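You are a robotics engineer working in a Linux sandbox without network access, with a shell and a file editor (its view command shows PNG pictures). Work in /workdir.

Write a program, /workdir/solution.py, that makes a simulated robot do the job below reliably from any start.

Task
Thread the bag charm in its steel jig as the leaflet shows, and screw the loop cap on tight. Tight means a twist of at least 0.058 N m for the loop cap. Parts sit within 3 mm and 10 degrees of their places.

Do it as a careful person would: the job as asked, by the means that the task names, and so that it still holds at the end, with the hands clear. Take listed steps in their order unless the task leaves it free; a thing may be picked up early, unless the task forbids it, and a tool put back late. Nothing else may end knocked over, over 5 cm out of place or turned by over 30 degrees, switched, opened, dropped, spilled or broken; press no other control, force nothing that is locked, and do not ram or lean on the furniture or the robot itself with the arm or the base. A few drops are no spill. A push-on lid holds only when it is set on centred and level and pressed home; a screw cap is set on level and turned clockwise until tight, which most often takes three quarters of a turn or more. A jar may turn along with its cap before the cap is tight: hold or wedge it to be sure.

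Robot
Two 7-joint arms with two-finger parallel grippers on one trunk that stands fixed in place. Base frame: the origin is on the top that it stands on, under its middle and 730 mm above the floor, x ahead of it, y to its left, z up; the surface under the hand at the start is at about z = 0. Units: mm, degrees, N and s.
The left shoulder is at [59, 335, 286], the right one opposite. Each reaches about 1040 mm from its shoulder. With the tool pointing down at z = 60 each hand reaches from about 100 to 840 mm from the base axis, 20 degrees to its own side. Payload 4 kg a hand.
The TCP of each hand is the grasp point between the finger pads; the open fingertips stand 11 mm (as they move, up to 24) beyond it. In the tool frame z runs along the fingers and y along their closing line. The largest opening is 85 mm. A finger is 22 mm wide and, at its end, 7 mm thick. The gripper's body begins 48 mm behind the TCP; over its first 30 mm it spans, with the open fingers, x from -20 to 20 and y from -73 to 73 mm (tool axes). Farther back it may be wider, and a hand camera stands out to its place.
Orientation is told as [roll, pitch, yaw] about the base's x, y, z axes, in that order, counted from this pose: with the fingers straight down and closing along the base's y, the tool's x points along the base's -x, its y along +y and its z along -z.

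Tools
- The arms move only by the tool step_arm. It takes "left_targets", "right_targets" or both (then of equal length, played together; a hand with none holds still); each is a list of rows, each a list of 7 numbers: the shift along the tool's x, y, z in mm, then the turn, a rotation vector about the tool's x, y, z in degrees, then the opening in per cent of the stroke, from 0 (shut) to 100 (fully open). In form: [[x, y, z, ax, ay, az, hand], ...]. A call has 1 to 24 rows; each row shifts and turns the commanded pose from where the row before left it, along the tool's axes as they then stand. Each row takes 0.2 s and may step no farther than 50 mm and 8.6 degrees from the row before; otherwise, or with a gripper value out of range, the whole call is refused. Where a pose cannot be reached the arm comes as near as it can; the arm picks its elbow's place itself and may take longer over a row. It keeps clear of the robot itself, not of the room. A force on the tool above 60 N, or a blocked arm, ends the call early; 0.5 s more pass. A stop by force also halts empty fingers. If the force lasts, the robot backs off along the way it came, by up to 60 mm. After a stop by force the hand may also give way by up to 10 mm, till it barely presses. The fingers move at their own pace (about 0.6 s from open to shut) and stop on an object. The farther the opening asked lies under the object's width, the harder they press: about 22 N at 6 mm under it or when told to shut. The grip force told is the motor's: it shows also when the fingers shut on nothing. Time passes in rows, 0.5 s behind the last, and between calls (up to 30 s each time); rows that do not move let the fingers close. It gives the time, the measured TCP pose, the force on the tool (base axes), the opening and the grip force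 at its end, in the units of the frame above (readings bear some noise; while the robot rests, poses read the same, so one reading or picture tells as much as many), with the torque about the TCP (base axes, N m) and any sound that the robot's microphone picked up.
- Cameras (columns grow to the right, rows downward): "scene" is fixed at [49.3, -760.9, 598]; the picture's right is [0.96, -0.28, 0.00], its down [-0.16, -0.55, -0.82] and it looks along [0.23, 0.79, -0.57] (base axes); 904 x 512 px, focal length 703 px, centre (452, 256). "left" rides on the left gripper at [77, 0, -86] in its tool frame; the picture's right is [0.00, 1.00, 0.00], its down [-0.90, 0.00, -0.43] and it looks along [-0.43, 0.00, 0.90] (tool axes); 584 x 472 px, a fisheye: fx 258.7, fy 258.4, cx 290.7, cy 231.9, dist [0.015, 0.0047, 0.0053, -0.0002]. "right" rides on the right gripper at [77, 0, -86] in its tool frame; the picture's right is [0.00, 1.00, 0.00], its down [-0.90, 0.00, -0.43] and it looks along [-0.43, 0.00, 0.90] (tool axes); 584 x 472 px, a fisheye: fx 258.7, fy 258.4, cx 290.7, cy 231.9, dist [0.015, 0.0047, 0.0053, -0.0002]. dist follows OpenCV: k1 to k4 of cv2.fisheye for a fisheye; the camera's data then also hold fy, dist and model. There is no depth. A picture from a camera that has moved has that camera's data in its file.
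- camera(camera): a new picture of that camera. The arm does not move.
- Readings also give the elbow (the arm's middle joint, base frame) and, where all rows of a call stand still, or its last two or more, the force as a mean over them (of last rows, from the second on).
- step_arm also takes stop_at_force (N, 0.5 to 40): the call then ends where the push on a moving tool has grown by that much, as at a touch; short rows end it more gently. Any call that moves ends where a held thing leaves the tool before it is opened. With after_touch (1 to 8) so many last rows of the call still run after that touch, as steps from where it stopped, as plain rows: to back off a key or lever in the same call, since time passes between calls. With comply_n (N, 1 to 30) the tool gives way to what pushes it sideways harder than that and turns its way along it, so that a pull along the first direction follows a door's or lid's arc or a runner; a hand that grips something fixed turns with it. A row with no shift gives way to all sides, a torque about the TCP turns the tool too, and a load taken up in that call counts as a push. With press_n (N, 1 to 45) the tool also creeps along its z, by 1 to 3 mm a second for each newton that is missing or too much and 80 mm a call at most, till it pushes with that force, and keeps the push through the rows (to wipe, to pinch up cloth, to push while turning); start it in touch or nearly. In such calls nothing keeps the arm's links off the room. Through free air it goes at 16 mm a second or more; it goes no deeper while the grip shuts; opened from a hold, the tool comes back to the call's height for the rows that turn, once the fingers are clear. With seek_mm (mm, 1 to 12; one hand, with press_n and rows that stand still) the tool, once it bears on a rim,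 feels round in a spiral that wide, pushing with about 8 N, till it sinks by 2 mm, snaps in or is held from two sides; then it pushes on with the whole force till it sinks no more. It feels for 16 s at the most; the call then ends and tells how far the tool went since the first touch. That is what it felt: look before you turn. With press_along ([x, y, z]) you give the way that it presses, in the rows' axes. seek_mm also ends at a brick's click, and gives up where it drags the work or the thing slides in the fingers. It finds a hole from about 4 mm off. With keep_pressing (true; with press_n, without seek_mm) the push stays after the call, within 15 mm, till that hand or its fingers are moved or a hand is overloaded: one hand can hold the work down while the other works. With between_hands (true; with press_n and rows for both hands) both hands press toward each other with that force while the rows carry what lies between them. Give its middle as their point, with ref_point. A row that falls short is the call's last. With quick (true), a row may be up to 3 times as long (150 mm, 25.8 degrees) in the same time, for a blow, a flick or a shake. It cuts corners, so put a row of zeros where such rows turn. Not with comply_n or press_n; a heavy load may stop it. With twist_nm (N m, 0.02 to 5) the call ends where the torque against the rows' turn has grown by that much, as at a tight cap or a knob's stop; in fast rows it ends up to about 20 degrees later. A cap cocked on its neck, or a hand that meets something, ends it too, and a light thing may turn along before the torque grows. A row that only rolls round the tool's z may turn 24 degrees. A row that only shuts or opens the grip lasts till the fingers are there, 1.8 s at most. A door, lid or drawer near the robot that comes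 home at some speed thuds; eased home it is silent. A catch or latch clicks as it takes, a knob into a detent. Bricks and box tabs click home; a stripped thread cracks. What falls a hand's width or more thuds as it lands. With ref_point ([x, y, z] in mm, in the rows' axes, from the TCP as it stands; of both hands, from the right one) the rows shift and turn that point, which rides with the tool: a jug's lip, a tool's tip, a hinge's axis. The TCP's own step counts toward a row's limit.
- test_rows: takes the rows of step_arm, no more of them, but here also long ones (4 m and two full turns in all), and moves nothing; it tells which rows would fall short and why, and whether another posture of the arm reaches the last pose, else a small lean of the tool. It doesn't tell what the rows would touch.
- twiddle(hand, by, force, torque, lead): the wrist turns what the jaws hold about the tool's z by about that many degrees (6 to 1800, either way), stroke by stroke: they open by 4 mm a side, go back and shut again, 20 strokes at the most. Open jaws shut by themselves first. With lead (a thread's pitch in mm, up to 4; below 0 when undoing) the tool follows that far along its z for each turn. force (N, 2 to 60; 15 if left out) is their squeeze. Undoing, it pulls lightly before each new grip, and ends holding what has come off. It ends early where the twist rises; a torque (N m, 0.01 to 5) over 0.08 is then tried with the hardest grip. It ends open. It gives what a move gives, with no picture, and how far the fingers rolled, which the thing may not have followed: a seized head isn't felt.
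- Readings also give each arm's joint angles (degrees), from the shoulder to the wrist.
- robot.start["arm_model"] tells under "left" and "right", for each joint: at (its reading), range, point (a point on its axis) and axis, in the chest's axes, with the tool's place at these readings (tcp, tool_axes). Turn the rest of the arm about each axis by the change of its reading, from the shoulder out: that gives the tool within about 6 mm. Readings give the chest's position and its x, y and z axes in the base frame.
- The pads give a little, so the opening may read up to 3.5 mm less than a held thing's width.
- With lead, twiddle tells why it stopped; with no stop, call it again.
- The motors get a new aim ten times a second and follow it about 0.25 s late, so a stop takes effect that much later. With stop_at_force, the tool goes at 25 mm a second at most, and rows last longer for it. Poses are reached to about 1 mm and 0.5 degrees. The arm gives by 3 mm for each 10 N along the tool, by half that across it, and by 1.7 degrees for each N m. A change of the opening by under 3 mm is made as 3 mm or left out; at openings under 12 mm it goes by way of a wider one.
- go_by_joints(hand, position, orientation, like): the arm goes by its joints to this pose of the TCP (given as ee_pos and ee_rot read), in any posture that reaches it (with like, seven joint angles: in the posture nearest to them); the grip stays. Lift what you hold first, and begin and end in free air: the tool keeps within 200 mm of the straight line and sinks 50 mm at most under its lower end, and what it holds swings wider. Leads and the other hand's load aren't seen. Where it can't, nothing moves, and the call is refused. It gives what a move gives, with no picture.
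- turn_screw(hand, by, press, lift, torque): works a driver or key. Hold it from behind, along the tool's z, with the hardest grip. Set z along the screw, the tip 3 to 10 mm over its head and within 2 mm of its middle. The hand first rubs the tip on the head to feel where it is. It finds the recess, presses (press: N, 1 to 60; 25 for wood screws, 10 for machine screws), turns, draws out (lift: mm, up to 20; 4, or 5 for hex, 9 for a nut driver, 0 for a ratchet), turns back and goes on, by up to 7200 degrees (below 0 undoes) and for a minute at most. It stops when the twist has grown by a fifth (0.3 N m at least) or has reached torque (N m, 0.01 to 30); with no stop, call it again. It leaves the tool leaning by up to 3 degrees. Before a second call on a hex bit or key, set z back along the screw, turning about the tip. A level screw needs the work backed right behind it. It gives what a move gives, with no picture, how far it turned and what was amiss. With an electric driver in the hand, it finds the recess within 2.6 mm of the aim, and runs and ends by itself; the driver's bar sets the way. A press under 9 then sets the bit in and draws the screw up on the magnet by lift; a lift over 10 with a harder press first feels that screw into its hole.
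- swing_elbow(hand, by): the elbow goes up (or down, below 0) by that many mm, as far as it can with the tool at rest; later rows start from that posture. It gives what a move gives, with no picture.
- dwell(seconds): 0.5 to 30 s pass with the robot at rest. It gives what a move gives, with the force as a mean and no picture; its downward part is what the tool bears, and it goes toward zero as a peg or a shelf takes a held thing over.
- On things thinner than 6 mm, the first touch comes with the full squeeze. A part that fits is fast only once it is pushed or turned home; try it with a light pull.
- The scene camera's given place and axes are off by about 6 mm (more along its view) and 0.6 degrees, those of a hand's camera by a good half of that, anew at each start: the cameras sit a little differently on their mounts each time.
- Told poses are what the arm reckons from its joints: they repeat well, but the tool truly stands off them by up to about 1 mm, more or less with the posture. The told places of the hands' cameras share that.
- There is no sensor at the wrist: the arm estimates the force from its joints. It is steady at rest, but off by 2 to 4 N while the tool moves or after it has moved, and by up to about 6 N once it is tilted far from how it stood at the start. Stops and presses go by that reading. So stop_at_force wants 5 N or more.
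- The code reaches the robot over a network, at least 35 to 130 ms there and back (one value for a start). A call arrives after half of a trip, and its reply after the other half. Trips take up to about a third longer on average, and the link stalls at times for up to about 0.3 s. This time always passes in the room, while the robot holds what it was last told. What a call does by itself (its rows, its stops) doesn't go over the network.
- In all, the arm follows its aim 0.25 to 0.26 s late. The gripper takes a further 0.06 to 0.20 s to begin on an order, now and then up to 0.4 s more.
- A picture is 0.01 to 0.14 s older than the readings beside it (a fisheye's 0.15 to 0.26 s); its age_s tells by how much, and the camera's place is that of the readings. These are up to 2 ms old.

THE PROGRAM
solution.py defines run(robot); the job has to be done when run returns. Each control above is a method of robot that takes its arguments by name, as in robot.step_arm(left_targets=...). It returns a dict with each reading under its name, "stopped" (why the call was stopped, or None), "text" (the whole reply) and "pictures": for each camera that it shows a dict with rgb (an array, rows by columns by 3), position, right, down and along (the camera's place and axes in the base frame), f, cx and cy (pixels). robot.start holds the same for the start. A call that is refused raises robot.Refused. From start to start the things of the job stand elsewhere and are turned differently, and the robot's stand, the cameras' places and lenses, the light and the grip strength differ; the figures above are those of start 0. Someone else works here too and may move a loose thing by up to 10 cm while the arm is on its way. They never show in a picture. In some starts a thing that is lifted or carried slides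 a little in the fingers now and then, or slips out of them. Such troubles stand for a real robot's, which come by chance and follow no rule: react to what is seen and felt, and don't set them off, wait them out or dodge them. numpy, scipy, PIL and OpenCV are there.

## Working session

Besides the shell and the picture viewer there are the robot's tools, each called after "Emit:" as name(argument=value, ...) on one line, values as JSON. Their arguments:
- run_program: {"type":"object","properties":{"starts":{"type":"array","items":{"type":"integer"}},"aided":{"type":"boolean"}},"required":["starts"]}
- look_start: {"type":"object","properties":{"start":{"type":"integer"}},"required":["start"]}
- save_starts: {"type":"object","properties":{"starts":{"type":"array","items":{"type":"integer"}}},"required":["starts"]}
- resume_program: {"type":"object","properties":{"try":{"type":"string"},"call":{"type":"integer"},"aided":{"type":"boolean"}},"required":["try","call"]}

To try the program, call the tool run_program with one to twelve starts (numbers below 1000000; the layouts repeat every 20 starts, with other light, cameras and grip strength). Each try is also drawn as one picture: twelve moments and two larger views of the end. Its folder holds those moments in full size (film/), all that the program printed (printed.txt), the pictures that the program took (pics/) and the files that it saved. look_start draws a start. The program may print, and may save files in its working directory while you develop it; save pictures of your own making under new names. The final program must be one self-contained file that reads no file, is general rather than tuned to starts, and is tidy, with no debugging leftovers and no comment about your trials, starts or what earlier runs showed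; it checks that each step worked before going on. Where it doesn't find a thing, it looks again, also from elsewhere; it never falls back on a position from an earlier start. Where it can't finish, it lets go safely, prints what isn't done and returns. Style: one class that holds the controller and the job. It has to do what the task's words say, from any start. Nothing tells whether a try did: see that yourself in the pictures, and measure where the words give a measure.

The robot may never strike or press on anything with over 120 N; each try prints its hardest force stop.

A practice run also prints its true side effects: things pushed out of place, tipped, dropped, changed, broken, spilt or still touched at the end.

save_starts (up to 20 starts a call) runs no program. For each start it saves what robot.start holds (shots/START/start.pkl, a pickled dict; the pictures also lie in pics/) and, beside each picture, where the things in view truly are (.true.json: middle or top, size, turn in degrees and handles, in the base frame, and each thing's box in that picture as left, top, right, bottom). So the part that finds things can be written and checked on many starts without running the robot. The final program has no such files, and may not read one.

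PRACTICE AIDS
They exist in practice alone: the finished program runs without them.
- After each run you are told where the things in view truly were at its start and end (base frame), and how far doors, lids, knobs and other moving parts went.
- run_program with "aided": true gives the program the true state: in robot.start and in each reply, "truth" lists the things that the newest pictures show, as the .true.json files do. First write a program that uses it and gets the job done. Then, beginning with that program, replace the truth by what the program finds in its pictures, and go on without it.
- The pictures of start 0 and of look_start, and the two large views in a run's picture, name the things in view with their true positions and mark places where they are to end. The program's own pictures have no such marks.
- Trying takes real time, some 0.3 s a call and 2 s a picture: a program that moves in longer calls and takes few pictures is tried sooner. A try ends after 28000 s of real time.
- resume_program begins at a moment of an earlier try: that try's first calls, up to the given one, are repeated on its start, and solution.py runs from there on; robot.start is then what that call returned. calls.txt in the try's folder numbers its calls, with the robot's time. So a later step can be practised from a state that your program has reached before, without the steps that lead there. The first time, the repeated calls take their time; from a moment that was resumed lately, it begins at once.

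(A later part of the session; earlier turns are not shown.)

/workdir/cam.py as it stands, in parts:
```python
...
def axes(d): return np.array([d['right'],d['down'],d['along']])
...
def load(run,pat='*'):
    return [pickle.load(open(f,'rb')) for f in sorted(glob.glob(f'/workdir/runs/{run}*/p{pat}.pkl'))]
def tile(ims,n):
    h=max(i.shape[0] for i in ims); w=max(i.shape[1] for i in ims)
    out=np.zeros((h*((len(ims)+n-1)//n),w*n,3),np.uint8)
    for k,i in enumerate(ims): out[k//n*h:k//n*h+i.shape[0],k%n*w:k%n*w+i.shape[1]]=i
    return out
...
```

View /workdir/v/a.png

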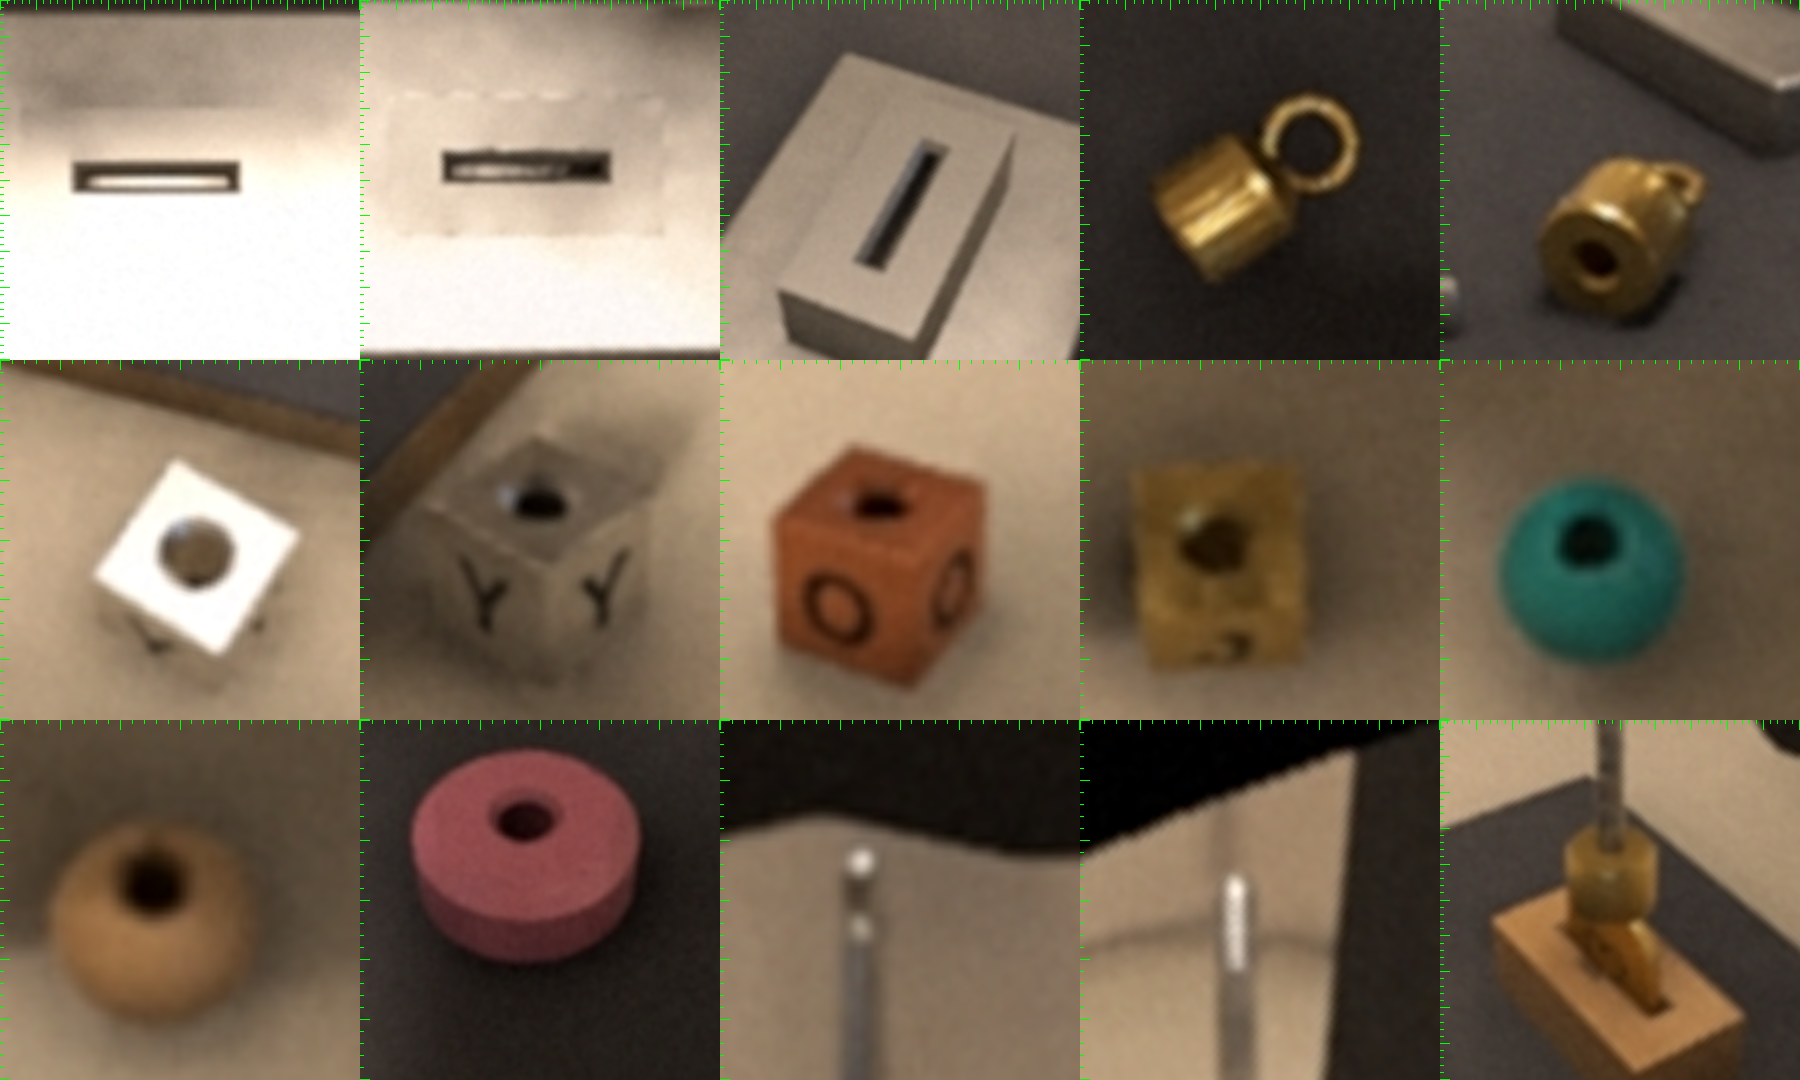

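View /workdir/v/b.png

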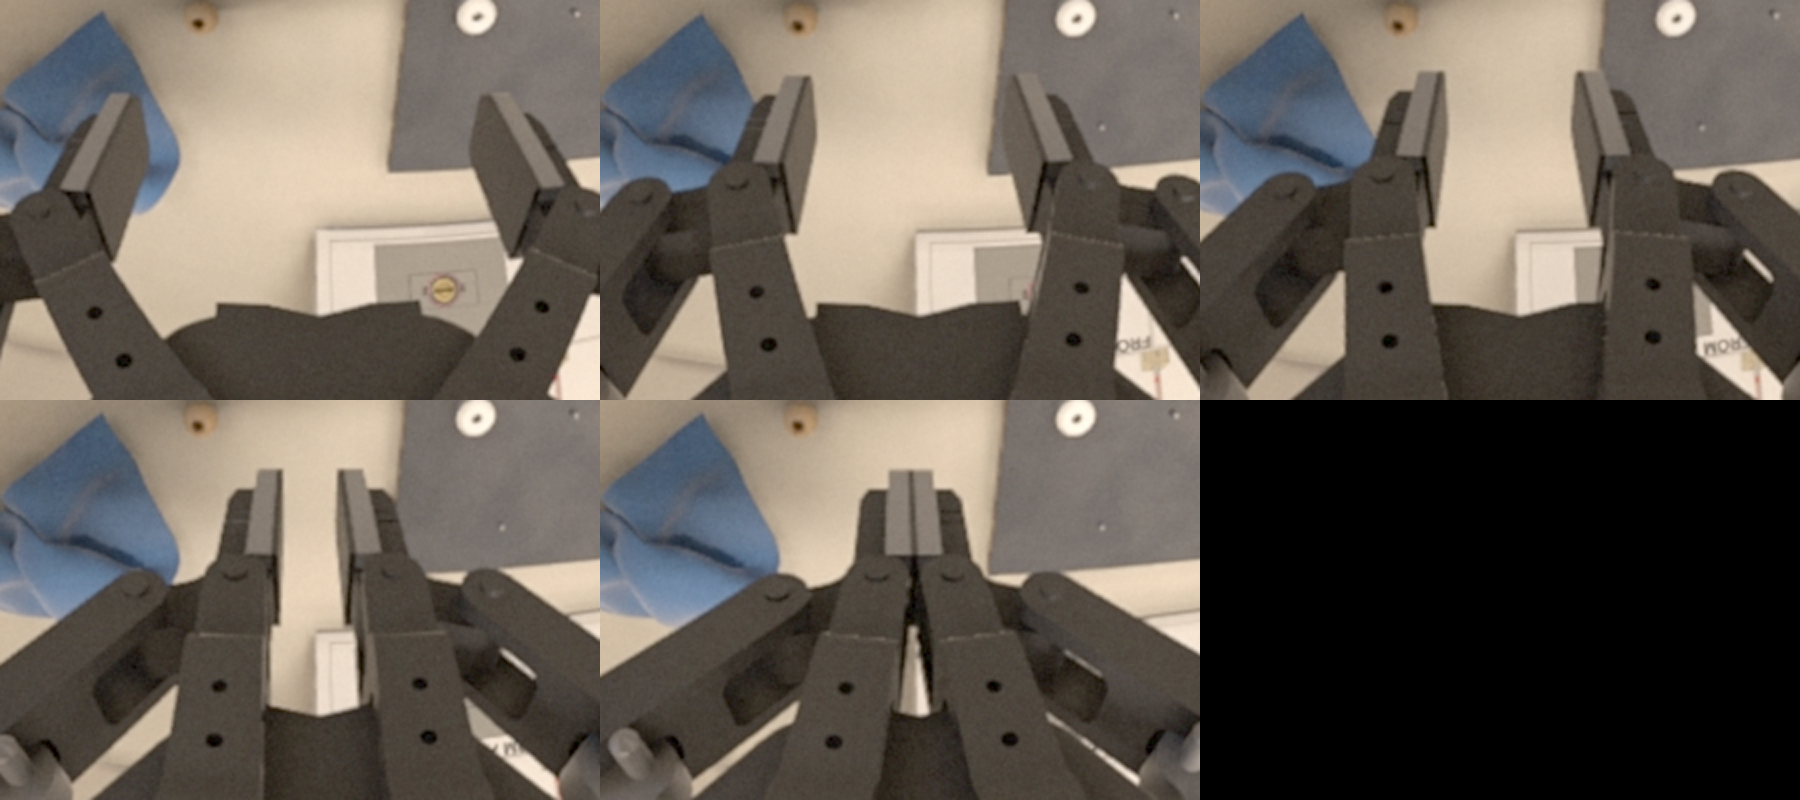

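```bash
cd /workdir; cat > base.py <<'E'
import pickle
import numpy as np, cv2
from scipy.spatial.transform import Rotation as Rot
np.set_printoptions(precision=1,suppress=True,linewidth=200)
R0=np.diag([-1.,1,-1])
def rot(rpy): return Rot.from_euler('xyz',rpy,degrees=True).as_matrix()@R0
def rpy(R): return Rot.from_matrix(R@R0).as_euler('xyz',degrees=True)
def ik(h,p,R,sw=0):
    s=1 if h=='left' else -1
    S=np.array([60,330*s,286.]); W=np.array(p)-R[:,2]*309.6
    d=W-S; L=np.linalg.norm(d); u=d/L; a,b=421.,314.5
    ca=(a*a+L*L-b*b)/(2*a*L)
    up=np.array([0,0,1.])-u*u[2]; up/=np.linalg.norm(up)
    up=Rot.from_rotvec(u*sw*s,degrees=True).apply(up)
    E=S+a*(u*ca+up*np.sqrt(1-ca*ca))
    z=(E-S)/a; y=np.cross(up,u); A=np.stack([np.cross(y,z),y,z],1)
    q123=Rot.from_matrix(A).as_euler('ZYZ',degrees=True)
    f=(W-E)/b; q4=np.degrees(np.arccos(z@f)); F=np.stack([np.cross(y,f),y,f],1)
    q567=Rot.from_matrix(F.T@R@np.diag([-1,-1,1])).as_euler('ZYZ',degrees=True)
    return np.array([*q123,q4,*q567])*[-s,1,s,1,s,1,s]
class B:
    def __init__(s,robot):
        s.r=robot; s.st=robot.start; s.n=0; s.log=[]
        if 'left_ee_pos' not in s.st: s.st=robot.dwell(seconds=0.5)
        s.open={h:(0 if s.st[h+'_grasp_force']>8 else min(100,s.st[h+'_finger_gap']/0.85)) for h in ('left','right')}
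        s.cmd={h:s.pose(h) for h in ('left','right')}
    def pose(s,h): return np.array(s.st[h+'_ee_pos']),rot(s.st[h+'_ee_rot'])
    def rep(s,h,tag):
        p,R=s.pose(h); c,C=s.cmd[h]
        ex={k:v for k,v in s.st.items() if not k.startswith(('left','right','chest')) and k not in('text','pictures','truth','stopped','time_s')}
        print(tag,h[0],p,rpy(R),'err',p-c,Rot.from_matrix(R@C.T).as_rotvec(degrees=True),'F',s.st[h+'_ft_force'],s.st[h+'_ft_torque'][2],'g',s.st[h+'_finger_gap'],s.st[h+'_grasp_force'],np.round(s.st[h+'_joint angles']).astype(int),s.st['stopped'],s.st['time_s'],ex or '')
    def step(s,h,rows,**k):
        s.st=s.r.step_arm(**{h+'_targets':[list(map(float,r)) for r in rows]},**k)
        return s.st
    def grip(s,h,o):
        s.open[h]=o; s.step(h,[[0]*6+[o]]); s.rep(h,'grip')
    def joints(s,h,p,R,sw=0):
        q=ik(h,p,R,sw)
        s.st=s.r.go_by_joints(hand=h,position=list(map(float,p)),orientation=list(map(float,rpy(R))),like=list(map(float,q)))
        s.cmd[h]=(np.array(p,float),R); print('like',q); s.rep(h,'joints')
    def move(s,h,p,R=None,op=None,v=40,w=8,**k):
        p0,Ra=s.cmd[h]
        if R is None: R=Ra
        if op is not None: s.open[h]=op
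        p=np.array(p,float)
        rv=Rot.from_matrix(Ra.T@R).as_rotvec(degrees=True)
        n=int(max(1,np.ceil(np.linalg.norm(p-p0)/v),np.ceil(np.linalg.norm(rv)/w)))
        rows=[]
        for i in range(n):
            Ri=Ra@Rot.from_rotvec(rv*i/n,degrees=True).as_matrix()
            rows.append([*(Ri.T@(p-p0)/n),*(rv/n),s.open[h]])
        s.cmd[h]=(p,R)
        for i in range(0,n,24):
            s.step(h,rows[i:i+24],**k)
            if s.st['stopped']: break
        s.rep(h,'move')
        if s.st['stopped']: s.cmd[h]=s.pose(h)
    def pic(s,c,tag=''):
        r=s.r.camera(camera=c)
        d=dict(r['pictures'][c]); d['truth']=r.get('truth'); d['cam']=c; d['last']={k:v for k,v in s.st.items() if k!='pictures'}
        pickle.dump(d,open(f'p{s.n:03d}_{tag}.pkl','wb')); s.n+=1
        s.truth={t['name']:t for t in r.get('truth') or []}
        return d
    def tr(s,n):
        for t in s.st.get('truth',[]):
            if t['name']==n: print('   T',n,t['centre'],t['yaw'],t['tilt'],t['foot_top_z'],{k:v for k,v in t.items() if k not in('name','centre','yaw','tilt','foot_top_z','size')}); return t
E
cat base.py > solution.py; cat >> solution.py <<'E'
def run(robot):
    b=B(robot)
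    b.joints('left',[330,330,330],rot([0,0,120]))
    h='right'
    b.joints(h,[330,-330,330],rot([0,0,-120]))
    R=rot([0,0,-90])
    b.joints(h,[336,-9,200],R); b.pic(h,'o')
    b.move(h,[428,116,180],R,op=30); b.pic(h,'bar')
    b.move(h,[428,116,130],v=15); b.pic(h,'bar')
    b.grip(h,0); b.tr('charm bar'); b.pic(h,'bar')
    b.move(h,[428,116,150],v=5); b.tr('charm bar')
    b.move(h,[428,116,180],v=15); b.tr('charm bar')
    b.move(h,[336,-9,180],v=20); b.tr('charm bar')
    b.move(h,[336,-9,163],v=5); b.tr('charm bar'); b.pic(h,'bar')
    b.move(h,[336,-9,130],v=2,stop_at_force=6); b.tr('charm bar'); print(b.st['text'])
    b.grip(h,0);b.tr('charm bar')
    b.grip(h,30);b.tr('charm bar'); 
    b.move(h,[336,-9,200],R,v=15); b.tr('charm bar'); b.pic(h,'bar')
    b.move(h,[336,30,200],R,op=100,v=15); b.pic(h,'bar')
    b.move(h,[336,-9,150],rot([0,-40,-90]),v=15); b.pic(h,'bar')
    b.move(h,[336,-9,200],R,v=15)
    b.move(h,[361,-302,200],R,op=45)
    b.move(h,[361,-302,60],R); b.pic(h,'wood')
    b.move(h,[361,-302,26],R,v=8); b.pic(h,'wood')
    b.grip(h,0); b.tr('wooden bead'); b.pic(h,'wood')
    b.move(h,[361,-302,200],R)
    b.move(h,[336,-9,200],R)
    b.move(h,[336,-9,182],R,v=8); b.pic(h,'wood'); b.tr('wooden bead')
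    b.move(h,[336,-9,150],v=2,stop_at_force=6); b.tr('charm bar'); b.tr('wooden bead'); b.pic(h,'wood')
    if not b.st['stopped']:
        b.move(h,[336,-9,85],v=3,stop_at_force=6); b.tr('charm bar'); b.tr('wooden bead'); b.pic(h,'wood')
        b.grip(h,45); b.tr('charm bar'); b.tr('wooden bead')
    b.move(h,[336,-9,200],R,v=15); b.pic(h,'wood')
E
```

```text
(no output)
```

Emit:
run_program(starts=[0], aided=true)

```text
start 0: the program ran to its end; ended at 69 s after 43 calls; force stops 0; side effects: none; picture: runs/005_start0/film.png
truly, at the start (base frame, mm): charm bar middle [428.0, 116.0, 72.0], turned -90.0 degrees; wooden bead middle [361.0, -302.0, 8.0], turned -68.0 degrees; aluminium cube middle [227.0, 44.0, 7.0], turned -106.0 degrees; copper cube middle [184.0, 20.0, 7.0], turned -119.0 degrees; brass cube middle [168.0, -154.0, 7.0], turned -13.0 degrees; pink bead middle [413.0, 10.0, 14.0], turned -158.0 degrees; teal bead middle [202.0, -85.0, 8.0], turned -151.0 degrees; loop cap middle [294.0, 60.0, 16.0], turned 34.0 degrees; leaflet middle [618.0, -32.0, 133.0], turned -91.0 degrees; white bead middle [356.0, -164.0, 14.0], turned -90.0 degrees; blue cloth middle [451.0, -468.0, 16.0], its own corners [[498.0, -569.0, 5.0], [446.0, -472.0, 1.0], [360.0, -358.0, 1.0], [518.0, -488.0, 1.0]], 26% lying open; black work board middle [356.0, -9.0, 12.0], turned -90.0 degrees; beading jig middle [336.0, -9.0, 23.0], turned -90.0 degrees; purple bead middle [294.0, -104.0, 17.0], turned -90.0 degrees
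truly, at the end (base frame, mm): charm bar middle [336.0, -9.0, 84.0], turned -90.0 degrees; wooden bead middle [336.0, -9.0, 65.0], turned -78.0 degrees; aluminium cube middle [227.0, 44.0, 7.0], turned -106.0 degrees; copper cube middle [184.0, 20.0, 7.0], turned -119.0 degrees; brass cube middle [168.0, -154.0, 7.0], turned -13.0 degrees; pink bead middle [413.0, 10.0, 14.0], turned -158.0 degrees; teal bead middle [202.0, -85.0, 8.0], turned -151.0 degrees; loop cap middle [294.0, 60.0, 16.0], turned 34.0 degrees; beading jig middle [336.0, -9.0, 23.0], turned -90.0 degrees; black work board middle [356.0, -9.0, 12.0], turned -90.0 degrees; purple bead middle [294.0, -104.0, 17.0], turned -90.0 degrees; white bead middle [356.0, -164.0, 14.0], turned -90.0 degrees; leaflet middle [618.0, -32.0, 133.0], turned -91.0 degrees
.7 -302.5   27.4] [  0.2   0.  -89.8] err [ 0.7 -0.5  1.4] [ 0.  -0.2  0.2] F [0.7, -1.2, 1.3] 0.03 g 38.7 0.1 [  8  32   4 134  -7  14  93] None 51.2 {'stops so far': 1}
grip r [ 361.8 -302.5   27.4] [  0.2   0.  -89.8] err [ 0.8 -0.5  1.4] [ 0.  -0.2  0.2] F [0.7, -1.2, 1.4] 0.03 g 17.9 22.1 [  8  32   4 134  -7  14  93] None 52.5 {'stops so far': 1}
   T wooden bead [362.0, -302.0, 8.0] -68.0 0 [0.0, 16.0] {}
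move r [ 362.2 -302.5  201.5] [  0.2   0.  -89.7] err [ 1.2 -0.5  1.5] [ 0.  -0.2  0.3] F [0.3, -0.3, -1.8] -0.02 g 17.9 21.6 [ 11   7   7 121  -1  52  86] None 54.3 {'the left upper arm leant on something, up to 6 N': '', 'stops so far': 1}
move r [335.7  -9.4 200.5] [  0.1  -0.1 -89.8] err [-0.3 -0.4  0.5] [-0.1 -0.1  0.2] F [0.6, -1.7, -0.3] 0.03 g 17.9 21.5 [ 46  22  -4 100   2  58  39] None 56.5 {'stops so far': 1}
move r [335.6  -9.4 181.8] [  0.1   0.  -89.7] err [-0.4 -0.4 -0.2] [ 0.  -0.1  0.3] F [-0.6, -0.6, 0.9] 0.03 g 17.9 21.3 [ 46  23  -4 102   2  55  39] None 57.6 {'stops so far': 1}
   T wooden bead [336.0, -9.0, 162.0] -68.0 0 [154.0, 170.0] {}
move r [336.5  -9.5 150.3] [  0.1   0.  -89.7] err [ 0.5 -0.5  0.3] [ 0.  -0.1  0.3] F [0.0, -1.3, 2.3] 0.0 g 17.9 22.1 [ 46  26  -4 104   3  49  39] None 61.5 {'stops so far': 1}
   T charm bar [336.0, -9.0, 84.0] -90.0 0 [21.0, 148.0] {}
   T wooden bead [337.0, -10.0, 131.0] -68.0 0 [123.0, 139.0] {}
move r [336.4  -8.5  99.5] [  0.1   0.  -89.7] err [ 0.4  0.5 14.5] [ 0.  -0.1  0.3] F [-1.5, -1.5, 1.9] 0.03 g 17.7 22.0 [ 46  31  -4 108   3  41  38] stopped in row 20 (right hand): the force on the tool changed by as much as was asked; the commanded pose now lies on the row's line, as far along as the tool got 66.2 {'stops so far': 1, 'stopped in row 20 (right hand)': "the force on the tool changed by as much as was asked; the commanded pose now lies on the row's line, as far along as the tool got"}
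   T charm bar [336.0, -9.0, 84.0] -90.0 0 [21.0, 148.0] {}
   T wooden bead [337.0, -9.0, 81.0] -80.0 2 [72.0, 89.0] {}
grip r [336.1  -9.6  99.5] [  0.1   0.  -89.7] err [-0.3 -1.1  0. ] [0. 0. 0.] F [-1.3, -0.5, 0.9] -0.01 g 38.5 0.2 [ 46  31  -4 108   3  41  38] None 67.4 {'stops so far': 1}
   T charm bar [336.0, -9.0, 84.0] -90.0 0 [21.0, 148.0] {}
   T wooden bead [336.0, -9.0, 65.0] -78.0 0 [57.0, 73.0] {}
move r [335.3 -10.2 200.2] [  0.1  -0.3 -90.2] err [-0.7 -1.2  0.2] [-0.3 -0.1 -0.2] F [-0.4, -1.3, -1.4] -0.16 g 38.5 0.0 [ 45  22  -6 100   3  58  38] None 69.4 {'stops so far': 1}
```

```bash
cd /workdir; grep -v "^left\|^right\|^chest" runs/005_start0/printed.txt | sed "s/{'stops so far': 1}//" | cut -c1-260 | head -42
```

```text
like [-180.     5.1 -180.   107.2   -0.    77.9   60. ]
joints l [463.2 273.5 329.9] [-9.9  0.1 29.6] err [133.2 -56.5  -0.1] [ -3.  -10.6 -90.1] F [1.6, 1.9, -1.8] 0.05 g 85.3 0.0 [-49  23 -72  91  16  74 127] stopped (left hand): the arm was blocked; the commanded pose is now the measured one 3.1 {'the left upper
like [180.    5.1 180.  107.2  -0.   77.9  60. ]
joints r [ 330.3 -330.4  330.2] [   0.3   -0.2 -120. ] err [ 0.3 -0.4  0.2] [-0.3 -0.2  0. ] F [0.9, -0.4, 1.7] -0.11 g 85.3 0.0 [156   6 164 108  -2  78  68] None 14.0 {'the left upper arm leant on something, up to 8 N': '', 'stops so far': 1}
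like [ 49.3  21.9  -0.  100.2  -0.   57.9  40.7]
joints r [336.1  -8.7 200. ] [  0.2  -0.2 -90.1] err [0.1 0.3 0. ] [-0.2 -0.2 -0.1] F [-0.3, -1.9, 0.1] 0.01 g 85.3 0.1 [ 49  22   0 100   0  58  40] None 22.2 
move r [428.3 116.3 179.8] [ -0.2  -0.1 -90.1] err [ 0.3  0.3 -0.2] [-0.1  0.2 -0.1] F [-1.0, -1.0, -0.6] -0.04 g 26.0 0.1 [50 42  0 67  0 70 39] None 23.7 
move r [428.3 115.8 130.2] [ -0.1   0.1 -90.2] err [ 0.3 -0.2  0.2] [ 0.1  0.1 -0.2] F [-1.0, 0.3, 1.8] -0.08 g 26.0 0.1 [50 45 -1 72  0 63 39] None 25.1 
grip r [428.1 115.6 130. ] [ -0.2   0.1 -90.2] err [ 0.1 -0.4  0. ] [ 0.1  0.2 -0.2] F [-1.1, 0.1, 1.6] -0.07 g 3.6 18.2 [50 45 -1 72  0 63 39] None 26.4 
   T charm bar [428.0, 116.0, 72.0] -90.0 0 [9.0, 136.0] {}
move r [428.2 116.1 150.2] [ -0.1   0.1 -90.2] err [0.2 0.1 0.2] [ 0.1  0.1 -0.2] F [-1.0, -0.6, -1.2] -0.1 g 3.6 17.8 [50 44 -1 70  0 66 39] None 27.8 
   T charm bar [429.0, 117.0, 93.0] -90.0 0 [29.0, 156.0] {}
move r [428.1 115.7 180.6] [ -0.1   0.1 -90.2] err [ 0.1 -0.3  0.6] [ 0.1  0.1 -0.2] F [0.0, -1.3, -2.3] -0.14 g 3.6 18.1 [50 42 -1 68  1 70 39] None 28.8 
   T charm bar [428.0, 116.0, 123.0] -90.0 0 [60.0, 186.0] {}
move r [335.5  -8.7 180.4] [ -0.1   0.1 -90.1] err [-0.5  0.3  0.4] [ 0.1  0.1 -0.1] F [0.7, -0.3, 1.0] -0.06 g 3.6 17.6 [ 47  24  -3 102   1  54  40] None 31.0 
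   T charm bar [336.0, -8.0, 123.0] -90.0 0 [59.0, 186.0] {}
move r [335.6  -9.  162.9] [ -0.1   0.  -90.2] err [-0.4  0.  -0.1] [ 0.   0.1 -0.2] F [-1.1, -0.1, 0.8] 0.07 g 3.6 17.6 [ 47  25  -3 103   1  52  39] None 32.3 
   T charm bar [336.0, -9.0, 105.0] -90.0 0 [42.0, 169.0] {}
move r [335.9  -8.6 141.8] [ -0.1   0.1 -90.2] err [-0.1  0.4 11.8] [ 0.1  0.1 -0.2] F [0.2, -0.9, 0.3] 0.09 g 3.6 18.4 [ 47  27  -3 105   2  48  39] stopped in row 14 (right hand): the force on the tool changed by as much as was asked; the commanded pose now 
   T charm bar [336.0, -8.0, 84.0] -90.0 1 [21.0, 148.0] {}
time_s: 35.9
stops so far: 1
stopped in row 14 (right hand): the force on the tool changed by as much as was asked; the commanded pose now lies on the row's line, as far along as the tool got
grip r [335.9  -8.8 141.8] [ -0.1   0.1 -90.2] err [ 0.  -0.2  0. ] [0. 0. 0.] F [0.2, -0.8, -0.3] 0.06 g 3.6 18.2 [ 47  27  -3 105   2  48  39] None 36.6 
   T charm bar [336.0, -8.0, 84.0] -90.0 1 [21.0, 148.0] {}
grip r [335.9  -8.7 141.7] [ -0.1   0.1 -90.2] err [ 0.  -0.1 -0.1] [0. 0. 0.] F [0.3, -1.0, -0.2] 0.08 g 26.0 0.0 [ 47  27  -3 105   2  48  39] None 37.8 
   T charm bar [336.0, -9.0, 84.0] -90.0 0 [21.0, 148.0] {}
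move r [336.5  -9.8 200.4] [ -0.1  -0.2 -89.6] err [ 0.5 -0.8  0.4] [-0.2  0.1  0.4] F [-0.2, -1.3, -1.6] -0.08 g 26.0 0.0 [ 46  22  -4 100   2  58  40] None 39.2 
   T charm bar [336.0, -9.0, 84.0] -90.0 0 [21.0, 148.0] {}
move r [336.   29.9 199.8] [ -0.1  -0.2 -89.7] err [ 0.  -0.1 -0.2] [-0.2  0.1  0.3] F [-0.5, -1.4, 0.1] -0.09 g 85.3 0.1 [50 26 -4 94  2 60 36] None 40.9 
move r [335.7  -8.8 150.7] [ -0.1 -40.  -89.9] err [-0.3  0.2  0.7] [-0.   0.1  0. ] F [1.2, -1.2, 2.0] -0.02 g 85.3 0.1 [63 50  3 72 16 94 25] None 42.7 
move r [335.5  -9.1 200.4] [  0.   -0.3 -89.8] err [-0.5 -0.1  0.4] [-0.3 -0.   0.2] F [-0.8, -0.8, -1.1] -0.08 g 85.3 0.1 [ 46  22  -4 100   2  58  39] None 44.4 
move r [ 361.8 -301.   200.9] [  0.2   0.  -89.7] err [0.8 1.  0.9] [ 0.  -0.2  0.3] F [-1.1, -0.1, -0.3] 0.1 g 38.7 0.1 [ 11   7   6 121  -1  52  86] None 47.3 
move r [ 362.1 -301.8   60.9] [  0.2  -0.1 -89.7] err [1.1 0.2 0.9] [-0.1 -0.2  0.3] F [0.4, -0.6, 1.6] -0.01 g 38.7 0.1 [ 10  26   6 132  -7  22  92] None 48.8 
move r [ 361.7 -302.5   27.4] [  0.2   0.  -89.8] err [ 0.7 -0.5  1.4] [ 0.  -0.2  0.2] F [0.7, -1.2, 1.3] 0.03 g 38.7 0.1 [  8  32   4 134  -7  14  93] None 51.2 
grip r [ 361.8 -302.5   27.4] [  0.2   0.  -89.8] err [ 0.8 -0.5  1.4] [ 0.  -0.2  0.2] F [0.7, -1.2, 1.4] 0.03 g 17.9 22.1 [  8  32   4 134  -7  14  93] None 52.5 
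   T wooden bead [362.0, -302.0, 8.0] -68.0 0 [0.0, 16.0] {}
move r [ 362.2 -302.5  201.5] [  0.2   0.  -89.7] err [ 1.2 -0.5  1.5] [ 0.  -0.2  0.3] F [0.3, -0.3, -1.8] -0.02 g 17.9 21.6 [ 11   7   7 121  -1  52  86] None 54.3 {'the left upper arm leant on something, up to 6 N': '', 'stops so far': 1}
move r [335.7  -9.4 200.5] [  0.1  -0.1 -89.8] err [-0.3 -0.4  0.5] [-0.1 -0.1  0.2] F [0.6, -1.7, -0.3] 0.03 g 17.9 21.5 [ 46  22  -4 100   2  58  39] None 56.5 
move r [335.6  -9.4 181.8] [  0.1   0.  -89.7] err [-0.4 -0.4 -0.2] [ 0.  -0.1  0.3] F [-0.6, -0.6, 0.9] 0.03 g 17.9 21.3 [ 46  23  -4 102   2  55  39] None 57.6 
   T wooden bead [336.0, -9.0, 162.0] -68.0 0 [154.0, 170.0] {}
move r [336.5  -9.5 150.3] [  0.1   0.  -89.7] err [ 0.5 -0.5  0.3] [ 0.  -0.1  0.3] F [0.0, -1.3, 2.3] 0.0 g 17.9 22.1 [ 46  26  -4 104   3  49  39] None 61.5 
```

View /workdir/runs/005_start0/film.png

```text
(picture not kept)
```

```bash
cd /workdir; python3 - <<'E'
import re
s=open('base.py').read()
s=s.replace("""    f=(W-E)/b;""","""    if abs(q123[2])>90: q123=np.array([(q123[0]+360)%360-180,-q123[1],(q123[2]+360)%360-180])
    f=(W-E)/b;""").replace("'stopped','time_s')}","'stopped','time_s','stops so far') and not k.startswith('stopped')}").replace("s.st['stopped'],s.st['time_s'],ex","(s.st['stopped'] or '')[:90],s.st['time_s'],ex")
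open('base.py','w').write(s)
from cam import *
def ray(d,uv):
    v=np.array([(uv[0]-d['cx'])/d['f'],(uv[1]-d['cy'])/d['f'],1])@axes(d); return np.array(d['position']),v/np.linalg.norm(v)
def onz(d,uv,z):
    o,v=ray(d,uv); return o+v*(z-o[2])/v[2]
S={i:pickle.load(open(f'shots/{i}/start.pkl','rb')) for i in range(20)}
d=S[4]['pictures']['scene']
print([onz(d,u,0).round() for u in [(487,98),(107,243)]])
for i in range(20): print(i,S[i]['left_ee_pos'],np.round(S[i]['left_joint angles']).astype(int),np.round(S[i]['left_elbow']),S[i]['right_ee_pos'],np.round(S[i]['right_joint angles']).astype(int),S[i]['pictures']['left']['f'],S[i]['pictures']['left']['rgb'].shape[:2])
E
cat base.py > solution.py; cat >> solution.py <<'E'
def look(b,h,cam,target,up,tag):
    v=np.array(target,float)-cam; v/=np.linalg.norm(v)
    x=np.array(up,float); x-=v*(x@v); x/=np.linalg.norm(x)
    R=np.stack([x,np.cross(v,x),v],1)@Rot.from_euler('y',10,degrees=True).as_matrix()
    b.move(h,np.array(cam)-R@np.array([77,0,-86]),R); b.pic(h,tag)
def run(robot):
    b=B(robot)
    h='right'
    b.move('left',[400,200,300])
    b.move(h,[400,-200,300])
    b.joints(h,[380,-150,300],rot([0,0,-90]))
    b.move('left',[350,200,200],op=20)
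    look(b,h,[350,-80,250],[350,200,280],[0,0,-1],'g')
    b.move('left',[350,200,200],rot([0,0,-90]),op=45); b.pic(h,'g')
    b.move('left',[350,200,200],rot([0,0,-180]),op=100); b.pic(h,'g')
    b.move('left',[450,300,300],rot([0,0,0]),op=100)
    look(b,h,[250,-50,450],[170,520,650],[0,0,-1],'w')
    look(b,h,[350,-50,550],[170,520,650],[0,0,-1],'w')
    b.move(h,[380,-100,300],rot([0,0,-90]))
    look(b,h,[300,0,200],[0,0,90],[1,0,0],'p')
    look(b,h,[260,-180,200],[0,0,90],[1,0,0],'p')
    b.move(h,[300,-50,300],rot([0,0,-90]))
    b.move(h,[170,0,250],rot([0,0,0])); b.pic(h,'p')
E
```

```text
[array([768., 509.,   0.]), array([-10., 523.,   0.])]
0 [501.5, 208.8, 260.0] [-12  29 -44  86  20  74 146] [253. 380. 656.] [513.1, -267.4, 280.5] [-29  34 -62  83  30  81 146] 258.7 (472, 584)
1 [397.8, 369.4, 286.0] [  61   25   95  106  -26   78 -140] [161. 175. 664.] [373.1, 48.7, 337.9] [ 54  25   6  69  -2  86 132] 258.7 (472, 584)
2 [415.9, 469.0, 351.0] [  18   12   50   89   -9   84 -148] [148. 309. 697.] [369.2, 72.0, 341.7] [ 53  27   1  64   0  88 128] 258.7 (472, 584)
3 [524.6, 279.5, 266.7] [-20  29 -42  83  20  75 157] [247. 406. 655.] [434.6, -149.7, 331.2] [ -2  19 -39  84  12  82 143] 258.7 (472, 584)
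4 [429.3, 165.4, 312.7] [-11  20 -49  89  15  78 141] [193. 364. 684.] [482.3, -252.4, 276.5] [-34  38 -78  89  38  83 134] 258.7 (472, 584)
5 [431.0, 331.3, 350.9] [-55  27 -83  88  26  89 152] [157. 485. 665.] [375.4, -25.7, 345.8] [ 44  17   1  79   0  84 136] 258.7 (472, 584)
6 [511.4, 362.9, 300.0] [  36   30   65   84  -27   83 -150] [237. 213. 649.] [435.9, -146.7, 341.7] [ -2  19 -40  82  12  84 142] 258.7 (472, 584)
7 [450.6, 304.7, 303.5] [-45  29 -75  92  28  81 147] [191. 477. 658.] [374.1, -45.3, 298.3] [ 34  17 -11  88   3  75 135] 258.7 (472, 584)
8 [446.6, 439.2, 314.1] [   7   14   29   91   -7   77 -157] [162. 324. 694.] [376.0, -15.9, 260.2] [ 42  21  -3  89   1  70 134] 258.7 (472, 584)
9 [405.3, 216.8, 334.3] [  0   9 -21  93   3  79 159] [120. 336. 702.] [437.0, -142.8, 309.0] [  0  20 -36  86  12  78 143] 258.7 (472, 584)
10 [531.7, 331.4, 268.4] [-32  34 -55  82  28  79 156] [252. 461. 637.] [443.1, -120.6, 298.7] [  4  22 -36  85  13  77 139] 258.7 (472, 584)
11 [377.3, 264.2, 345.2] [113 -18  82  99  18  84 147] [119. 441. 688.] [451.7, -86.6, 307.2] [ 16  23 -23  79   9  79 140] 258.7 (472, 584)
12 [415.2, 480.6, 299.6] [   2   12   31   96   -6   74 -150] [152. 333. 696.] [374.2, 39.9, 331.3] [ 53  24   5  71  -2  85 132] 258.7 (472, 584)
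13 [487.6, 241.2, 261.1] [ -9  23 -30  90  12  70 157] [217. 362. 675.] [508.6, -192.2, 252.4] [-12  32 -48  84  24  74 142] 258.7 (472, 584)
14 [403.8, 480.2, 352.8] [   4    9   33   90   -5   83 -150] [129. 332. 701.] [375.7, 2.3, 249.9] [ 46  23   0  88   0  69 134] 258.7 (472, 584)
15 [446.0, 111.6, 323.7] [ 11  21 -27  80  10  81 142] [205. 308. 680.] [478.9, -257.6, 281.7] [-33  33 -70  89  32  80 140] 258.7 (472, 584)
16 [416.5, 193.0, 263.0] [ -6  16 -35  99  10  68 149] [172. 349. 691.] [433.6, -153.3, 318.8] [ -6  20 -43  86  14  80 142] 258.7 (472, 584)
17 [469.8, 273.4, 321.2] [-30  22 -54  86  18  81 154] [192. 414. 677.] [371.6, -60.1, 330.2] [ 30  15 -14  86   4  80 136] 258.7 (472, 584)
18 [448.9, 99.4, 290.5] [ 11  23 -29  83  11  76 139] [222. 305. 673.] [509.7, -354.3, 263.7] [  36   30   63   90  -27   77 -150] 258.7 (472, 584)
19 [488.2, 239.1, 262.9] [-17  26 -44  89  18  72 151] [229. 390. 667.] [434.9, -149.4, 298.3] [ -5  21 -43  89  14  76 140] 258.7 (472, 584)
```

Emit:
run_program(starts=[0], aided=true)

```text
start 0: the program ran to its end; ended at 37 s after 23 calls; force stops 0; side effects: none; picture: runs/006_start0/film.png
truly, at the start (base frame, mm): charm bar middle [428.0, 116.0, 72.0], turned -90.0 degrees; wooden bead middle [361.0, -302.0, 8.0], turned -68.0 degrees; aluminium cube middle [227.0, 44.0, 7.0], turned -106.0 degrees; copper cube middle [184.0, 20.0, 7.0], turned -119.0 degrees; brass cube middle [168.0, -154.0, 7.0], turned -13.0 degrees; pink bead middle [413.0, 10.0, 14.0], turned -158.0 degrees; teal bead middle [202.0, -85.0, 8.0], turned -151.0 degrees; loop cap middle [294.0, 60.0, 16.0], turned 34.0 degrees; leaflet middle [618.0, -32.0, 133.0], turned -91.0 degrees; white bead middle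 [356.0, -164.0, 14.0], turned -90.0 degrees; blue cloth middle [451.0, -468.0, 16.0], its own corners [[498.0, -569.0, 5.0], [446.0, -472.0, 1.0], [360.0, -358.0, 1.0], [518.0, -488.0, 1.0]], 26% lying open; black work board middle [356.0, -9.0, 12.0], turned -90.0 degrees; beading jig middle [336.0, -9.0, 23.0], turned -90.0 degrees; purple bead middle [294.0, -104.0, 17.0], turned -90.0 degrees
truly, at the end (base frame, mm): charm bar middle [428.0, 116.0, 72.0], turned -90.0 degrees; wooden bead middle [361.0, -302.0, 8.0], turned -68.0 degrees; aluminium cube middle [227.0, 44.0, 7.0], turned -106.0 degrees; copper cube middle [184.0, 20.0, 7.0], turned -119.0 degrees; brass cube middle [168.0, -154.0, 7.0], turned -13.0 degrees; pink bead middle [413.0, 10.0, 14.0], turned -158.0 degrees; teal bead middle [202.0, -85.0, 8.0], turned -151.0 degrees; loop cap middle [294.0, 60.0, 16.0], turned 34.0 degrees; beading jig middle [336.0, -9.0, 23.0], turned -90.0 degrees; black work board middle [356.0, -9.0, 12.0], turned -90.0 degrees; purple bead middle [294.0, -104.0, 17.0], turned -90.0 degrees; white bead middle [356.0, -164.0, 14.0], turned -90.0 degrees; leaflet middle [618.0, -32.0, 133.0], turned -91.0 degrees
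and): the arm was blocked (upper arm on something outside); the co 15.6 {'the left upper arm leant on something, up to 51 N': '', 'hardest press of base, trunk or arm so far': '46 N'}
move l [350.8 198.8 208.1] [  2.4   0.2 -63.7] err [ -99.2 -101.2  -91.9] [  2.3  -1.2 -63.7] F [0.3, -1.7, -1.3] 0.2 g 85.3 0.1 [-34  32 -86 117  39  66 174] stopped in row 2 (left hand): the arm was blocked (upper arm on something outside); the co 16.6 {'the left upper arm leant on something, up to 53 N': '', 'hardest press of base, trunk or arm so far': '49 N'}
move r [522.3 -91.9 496.9] [ 67.5 -36.2 -45.7] err [ 282.4 -113.8  -42.8] [ -0.2  61.4 -65.3] F [1.2, -3.3, -0.7] 0.49 g 85.3 0.0 [-18 -11 -33 119  82 -17  47]  18.9 {'the left upper arm leant on something, up to 19 N': '', 'hardest press of base, trunk or arm so far': '49 N'}
move r [ 590.  -190.8  481.5] [ 70.8 -32.4 -35. ] err [ 266.1 -223.4 -144.7] [ -0.5  61.1 -65.5] F [0.2, -1.0, -1.3] 0.15 g 85.3 0.1 [-27   6 -16 110  93 -52  54]  20.6 {'the left upper arm leant on something, up to 21 N': '', 'hardest press of base, trunk or arm so far': '49 N'}
move r [ 269.6 -133.3  334.7] [ -52.   -29.8 -147.1] err [-110.4  -33.3   34.7] [ -0.1  61.4 -65.4] F [1.8, 0.5, 0.6] 0.33 g 85.3 0.1 [-31  34 -57 100 158 -90 175]  25.5 {'the left upper arm leant on something, up to 22 N': '', 'hardest press of base, trunk or arm so far': '49 N'}
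move r [288.6  92.8 374.6] [122.8 -53.4  -5.4] err [101.6  92.8 151.2] [ -0.5  61.5 -65.1] F [-0.8, -2.6, 0.0] 0.02 g 85.3 0.1 [ -8  59 -48 120  95 -70 135]  28.8 {'the left upper arm leant on something, up to 20 N': '', 'hardest press of base, trunk or arm so far': '49 N'}
move r [200.5  72.2 436.4] [ 96.4 -83.8  -2.9] err [ 55.  239.8 244. ] [-12.2  78.  -50. ] F [-0.1, -1.0, 0.3] 0.13 g 85.3 0.1 [-36  25 -85 145  57 -52 164]  31.3 {'the left upper arm leant on something, up to 28 N': '', 'hardest press of base, trunk or arm so far': '49 N'}
move r [339.8  15.2 275.4] [ -72.6  -37.3 -121.8] err [ 39.8  65.2 -24.6] [-12.1  78.4 -50.3] F [-0.2, 0.0, -0.9] 0.2 g 85.3 0.0 [  0  68 -56  67 163 -99 164]  35.4 {'the left upper arm leant on something, up to 21 N': '', 'hardest press of base, trunk or arm so far': '49 N'}
move r [334.6  54.4 292.9] [ -75.8  -12.2 -113.9] err [164.6  54.4  42.9] [ -59.2   68.4 -101.8] F [-1.0, -0.7, -0.2] 0.1 g 85.3 0.2 [  2  76 -75  62 175 -96 175]  36.7 {'the left upper arm leant on something, up to 23 N': '', 'hardest press of base, trunk or arm so far': '49 N'}
```

```bash
cd /workdir; cut -c1-230 runs/006_start0/printed.txt | head -8; python3 -c "
from cam import *
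ds=load('006')
print(ds[3]['last']['text'][-900:])
ims=[np.asarray(d['rgb'])[::-1,::-1,::-1] for d in ds]
cv2.imwrite('v/a.png',tile([cv2.resize((255*(ims[i]/255)**0.7).astype(np.uint8),None,fx=1,fy=1) for i in (0,1,2,3,4,5)],3))
"
```

```text
move l [399.6 199.4 299.8] [ 0.1 -0.4  0.1] err [-0.4 -0.6 -0.2] [ 0.  -0.3  0.1] F [-0.5, 2.0, -1.6] 0.19 g 85.3 0.0 [-19  14 -49  98  11  74 147]  1.2 
move r [ 399.1 -201.   300.1] [-0.1 -0.3  0. ] err [-0.9 -1.   0.1] [-0.1 -0.2 -0. ] F [1.0, -1.0, -1.3] -0.03 g 85.3 0.0 [-31  21 -70  97  20  76 137]  2.6 
like [29.4  9.1 -0.  98.  -0.  73.  60.6]
joints r [ 380.5 -150.1  300.4] [ -0.2   0.  -90. ] err [ 0.5 -0.1  0.4] [-0.   0.2 -0. ] F [0.1, -1.1, 0.0] -0.09 g 85.3 0.1 [27  9 -2 98  0 73 61]  7.2 
move l [350.2 199.8 200.1] [ 0.2 -0.3 -0. ] err [ 0.2 -0.2  0.1] [ 0.1 -0.2  0. ] F [0.8, 1.8, -1.6] 0.08 g 16.9 0.0 [-16  15 -48 117  14  54 140]  8.6 
move r [364.9 -69.6 310.5] [ 52.1 -30.  -32.1] err [ 14.9 -80.6 -10.5] [ -0.2  61.3 -65.3] F [1.2, -2.5, -0.5] 0.34 g 85.3 0.0 [-26 -21 -50 145  60 -23  62]  12.1 
move l [350.2 200.7 201.8] [  0.6   0.1 -61.5] err [0.2 0.7 1.8] [ 0.2 -0.6 28.5] F [1.4, 2.0, -1.1] -0.01 g 38.0 0.1 [-34  32 -83 117  36  64 176] stopped in row 10 (left hand): the arm was blocked (upper arm on something outside
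move l [351.2 200.7 205.9] [  2.2   0.4 -63.7] err [1.2 0.7 5.9] [ -1.   -2.5 116.3] F [0.7, -0.4, -1.8] 0.16 g 85.3 0.0 [-34  32 -85 117  39  66 175] stopped in row 2 (left hand): the arm was blocked (upper arm on something outsi
time_s: 18.9
left_ee_pos: [350.9, 198.7, 208.2]
left_ee_rot: [2.4, 0.2, -63.7]
left_ft_force: [-0.1, -1.5, -1.2]
left_ft_torque: [0.28, 0.14, 0.2]
left_finger_gap: 85.3
left_grasp_force: 0.0
left_joint angles: [-33.6, 32.5, -85.7, 116.6, 38.6, 65.9, 174.5]
left_elbow: [237.9, 461.0, 643.8]
right_ee_pos: [522.3, -91.9, 496.9]
right_ee_rot: [67.5, -36.2, -45.7]
right_ft_force: [1.2, -3.3, -0.7]
right_ft_torque: [0.28, -0.15, 0.49]
right_finger_gap: 85.3
right_grasp_force: 0.0
right_joint angles: [-17.7, -10.6, -32.7, 118.6, 81.5, -17.1, 46.7]
right_elbow: [-18.8, -311.9, 698.9]
right joints allow a turn about the tool's z of: [360.0, -130.0]
the left upper arm leant on something, up to 19 N
chest position: [0.0, -0.2, 285.7]
chest axes: [[1.0, 0.0, -0.0001], [0.0, 1.0, 0.0003], [0.0001, -0.0003, 1.0]]
hardest press of base, trunk or arm so far: 49 N
stops so far: 3
```

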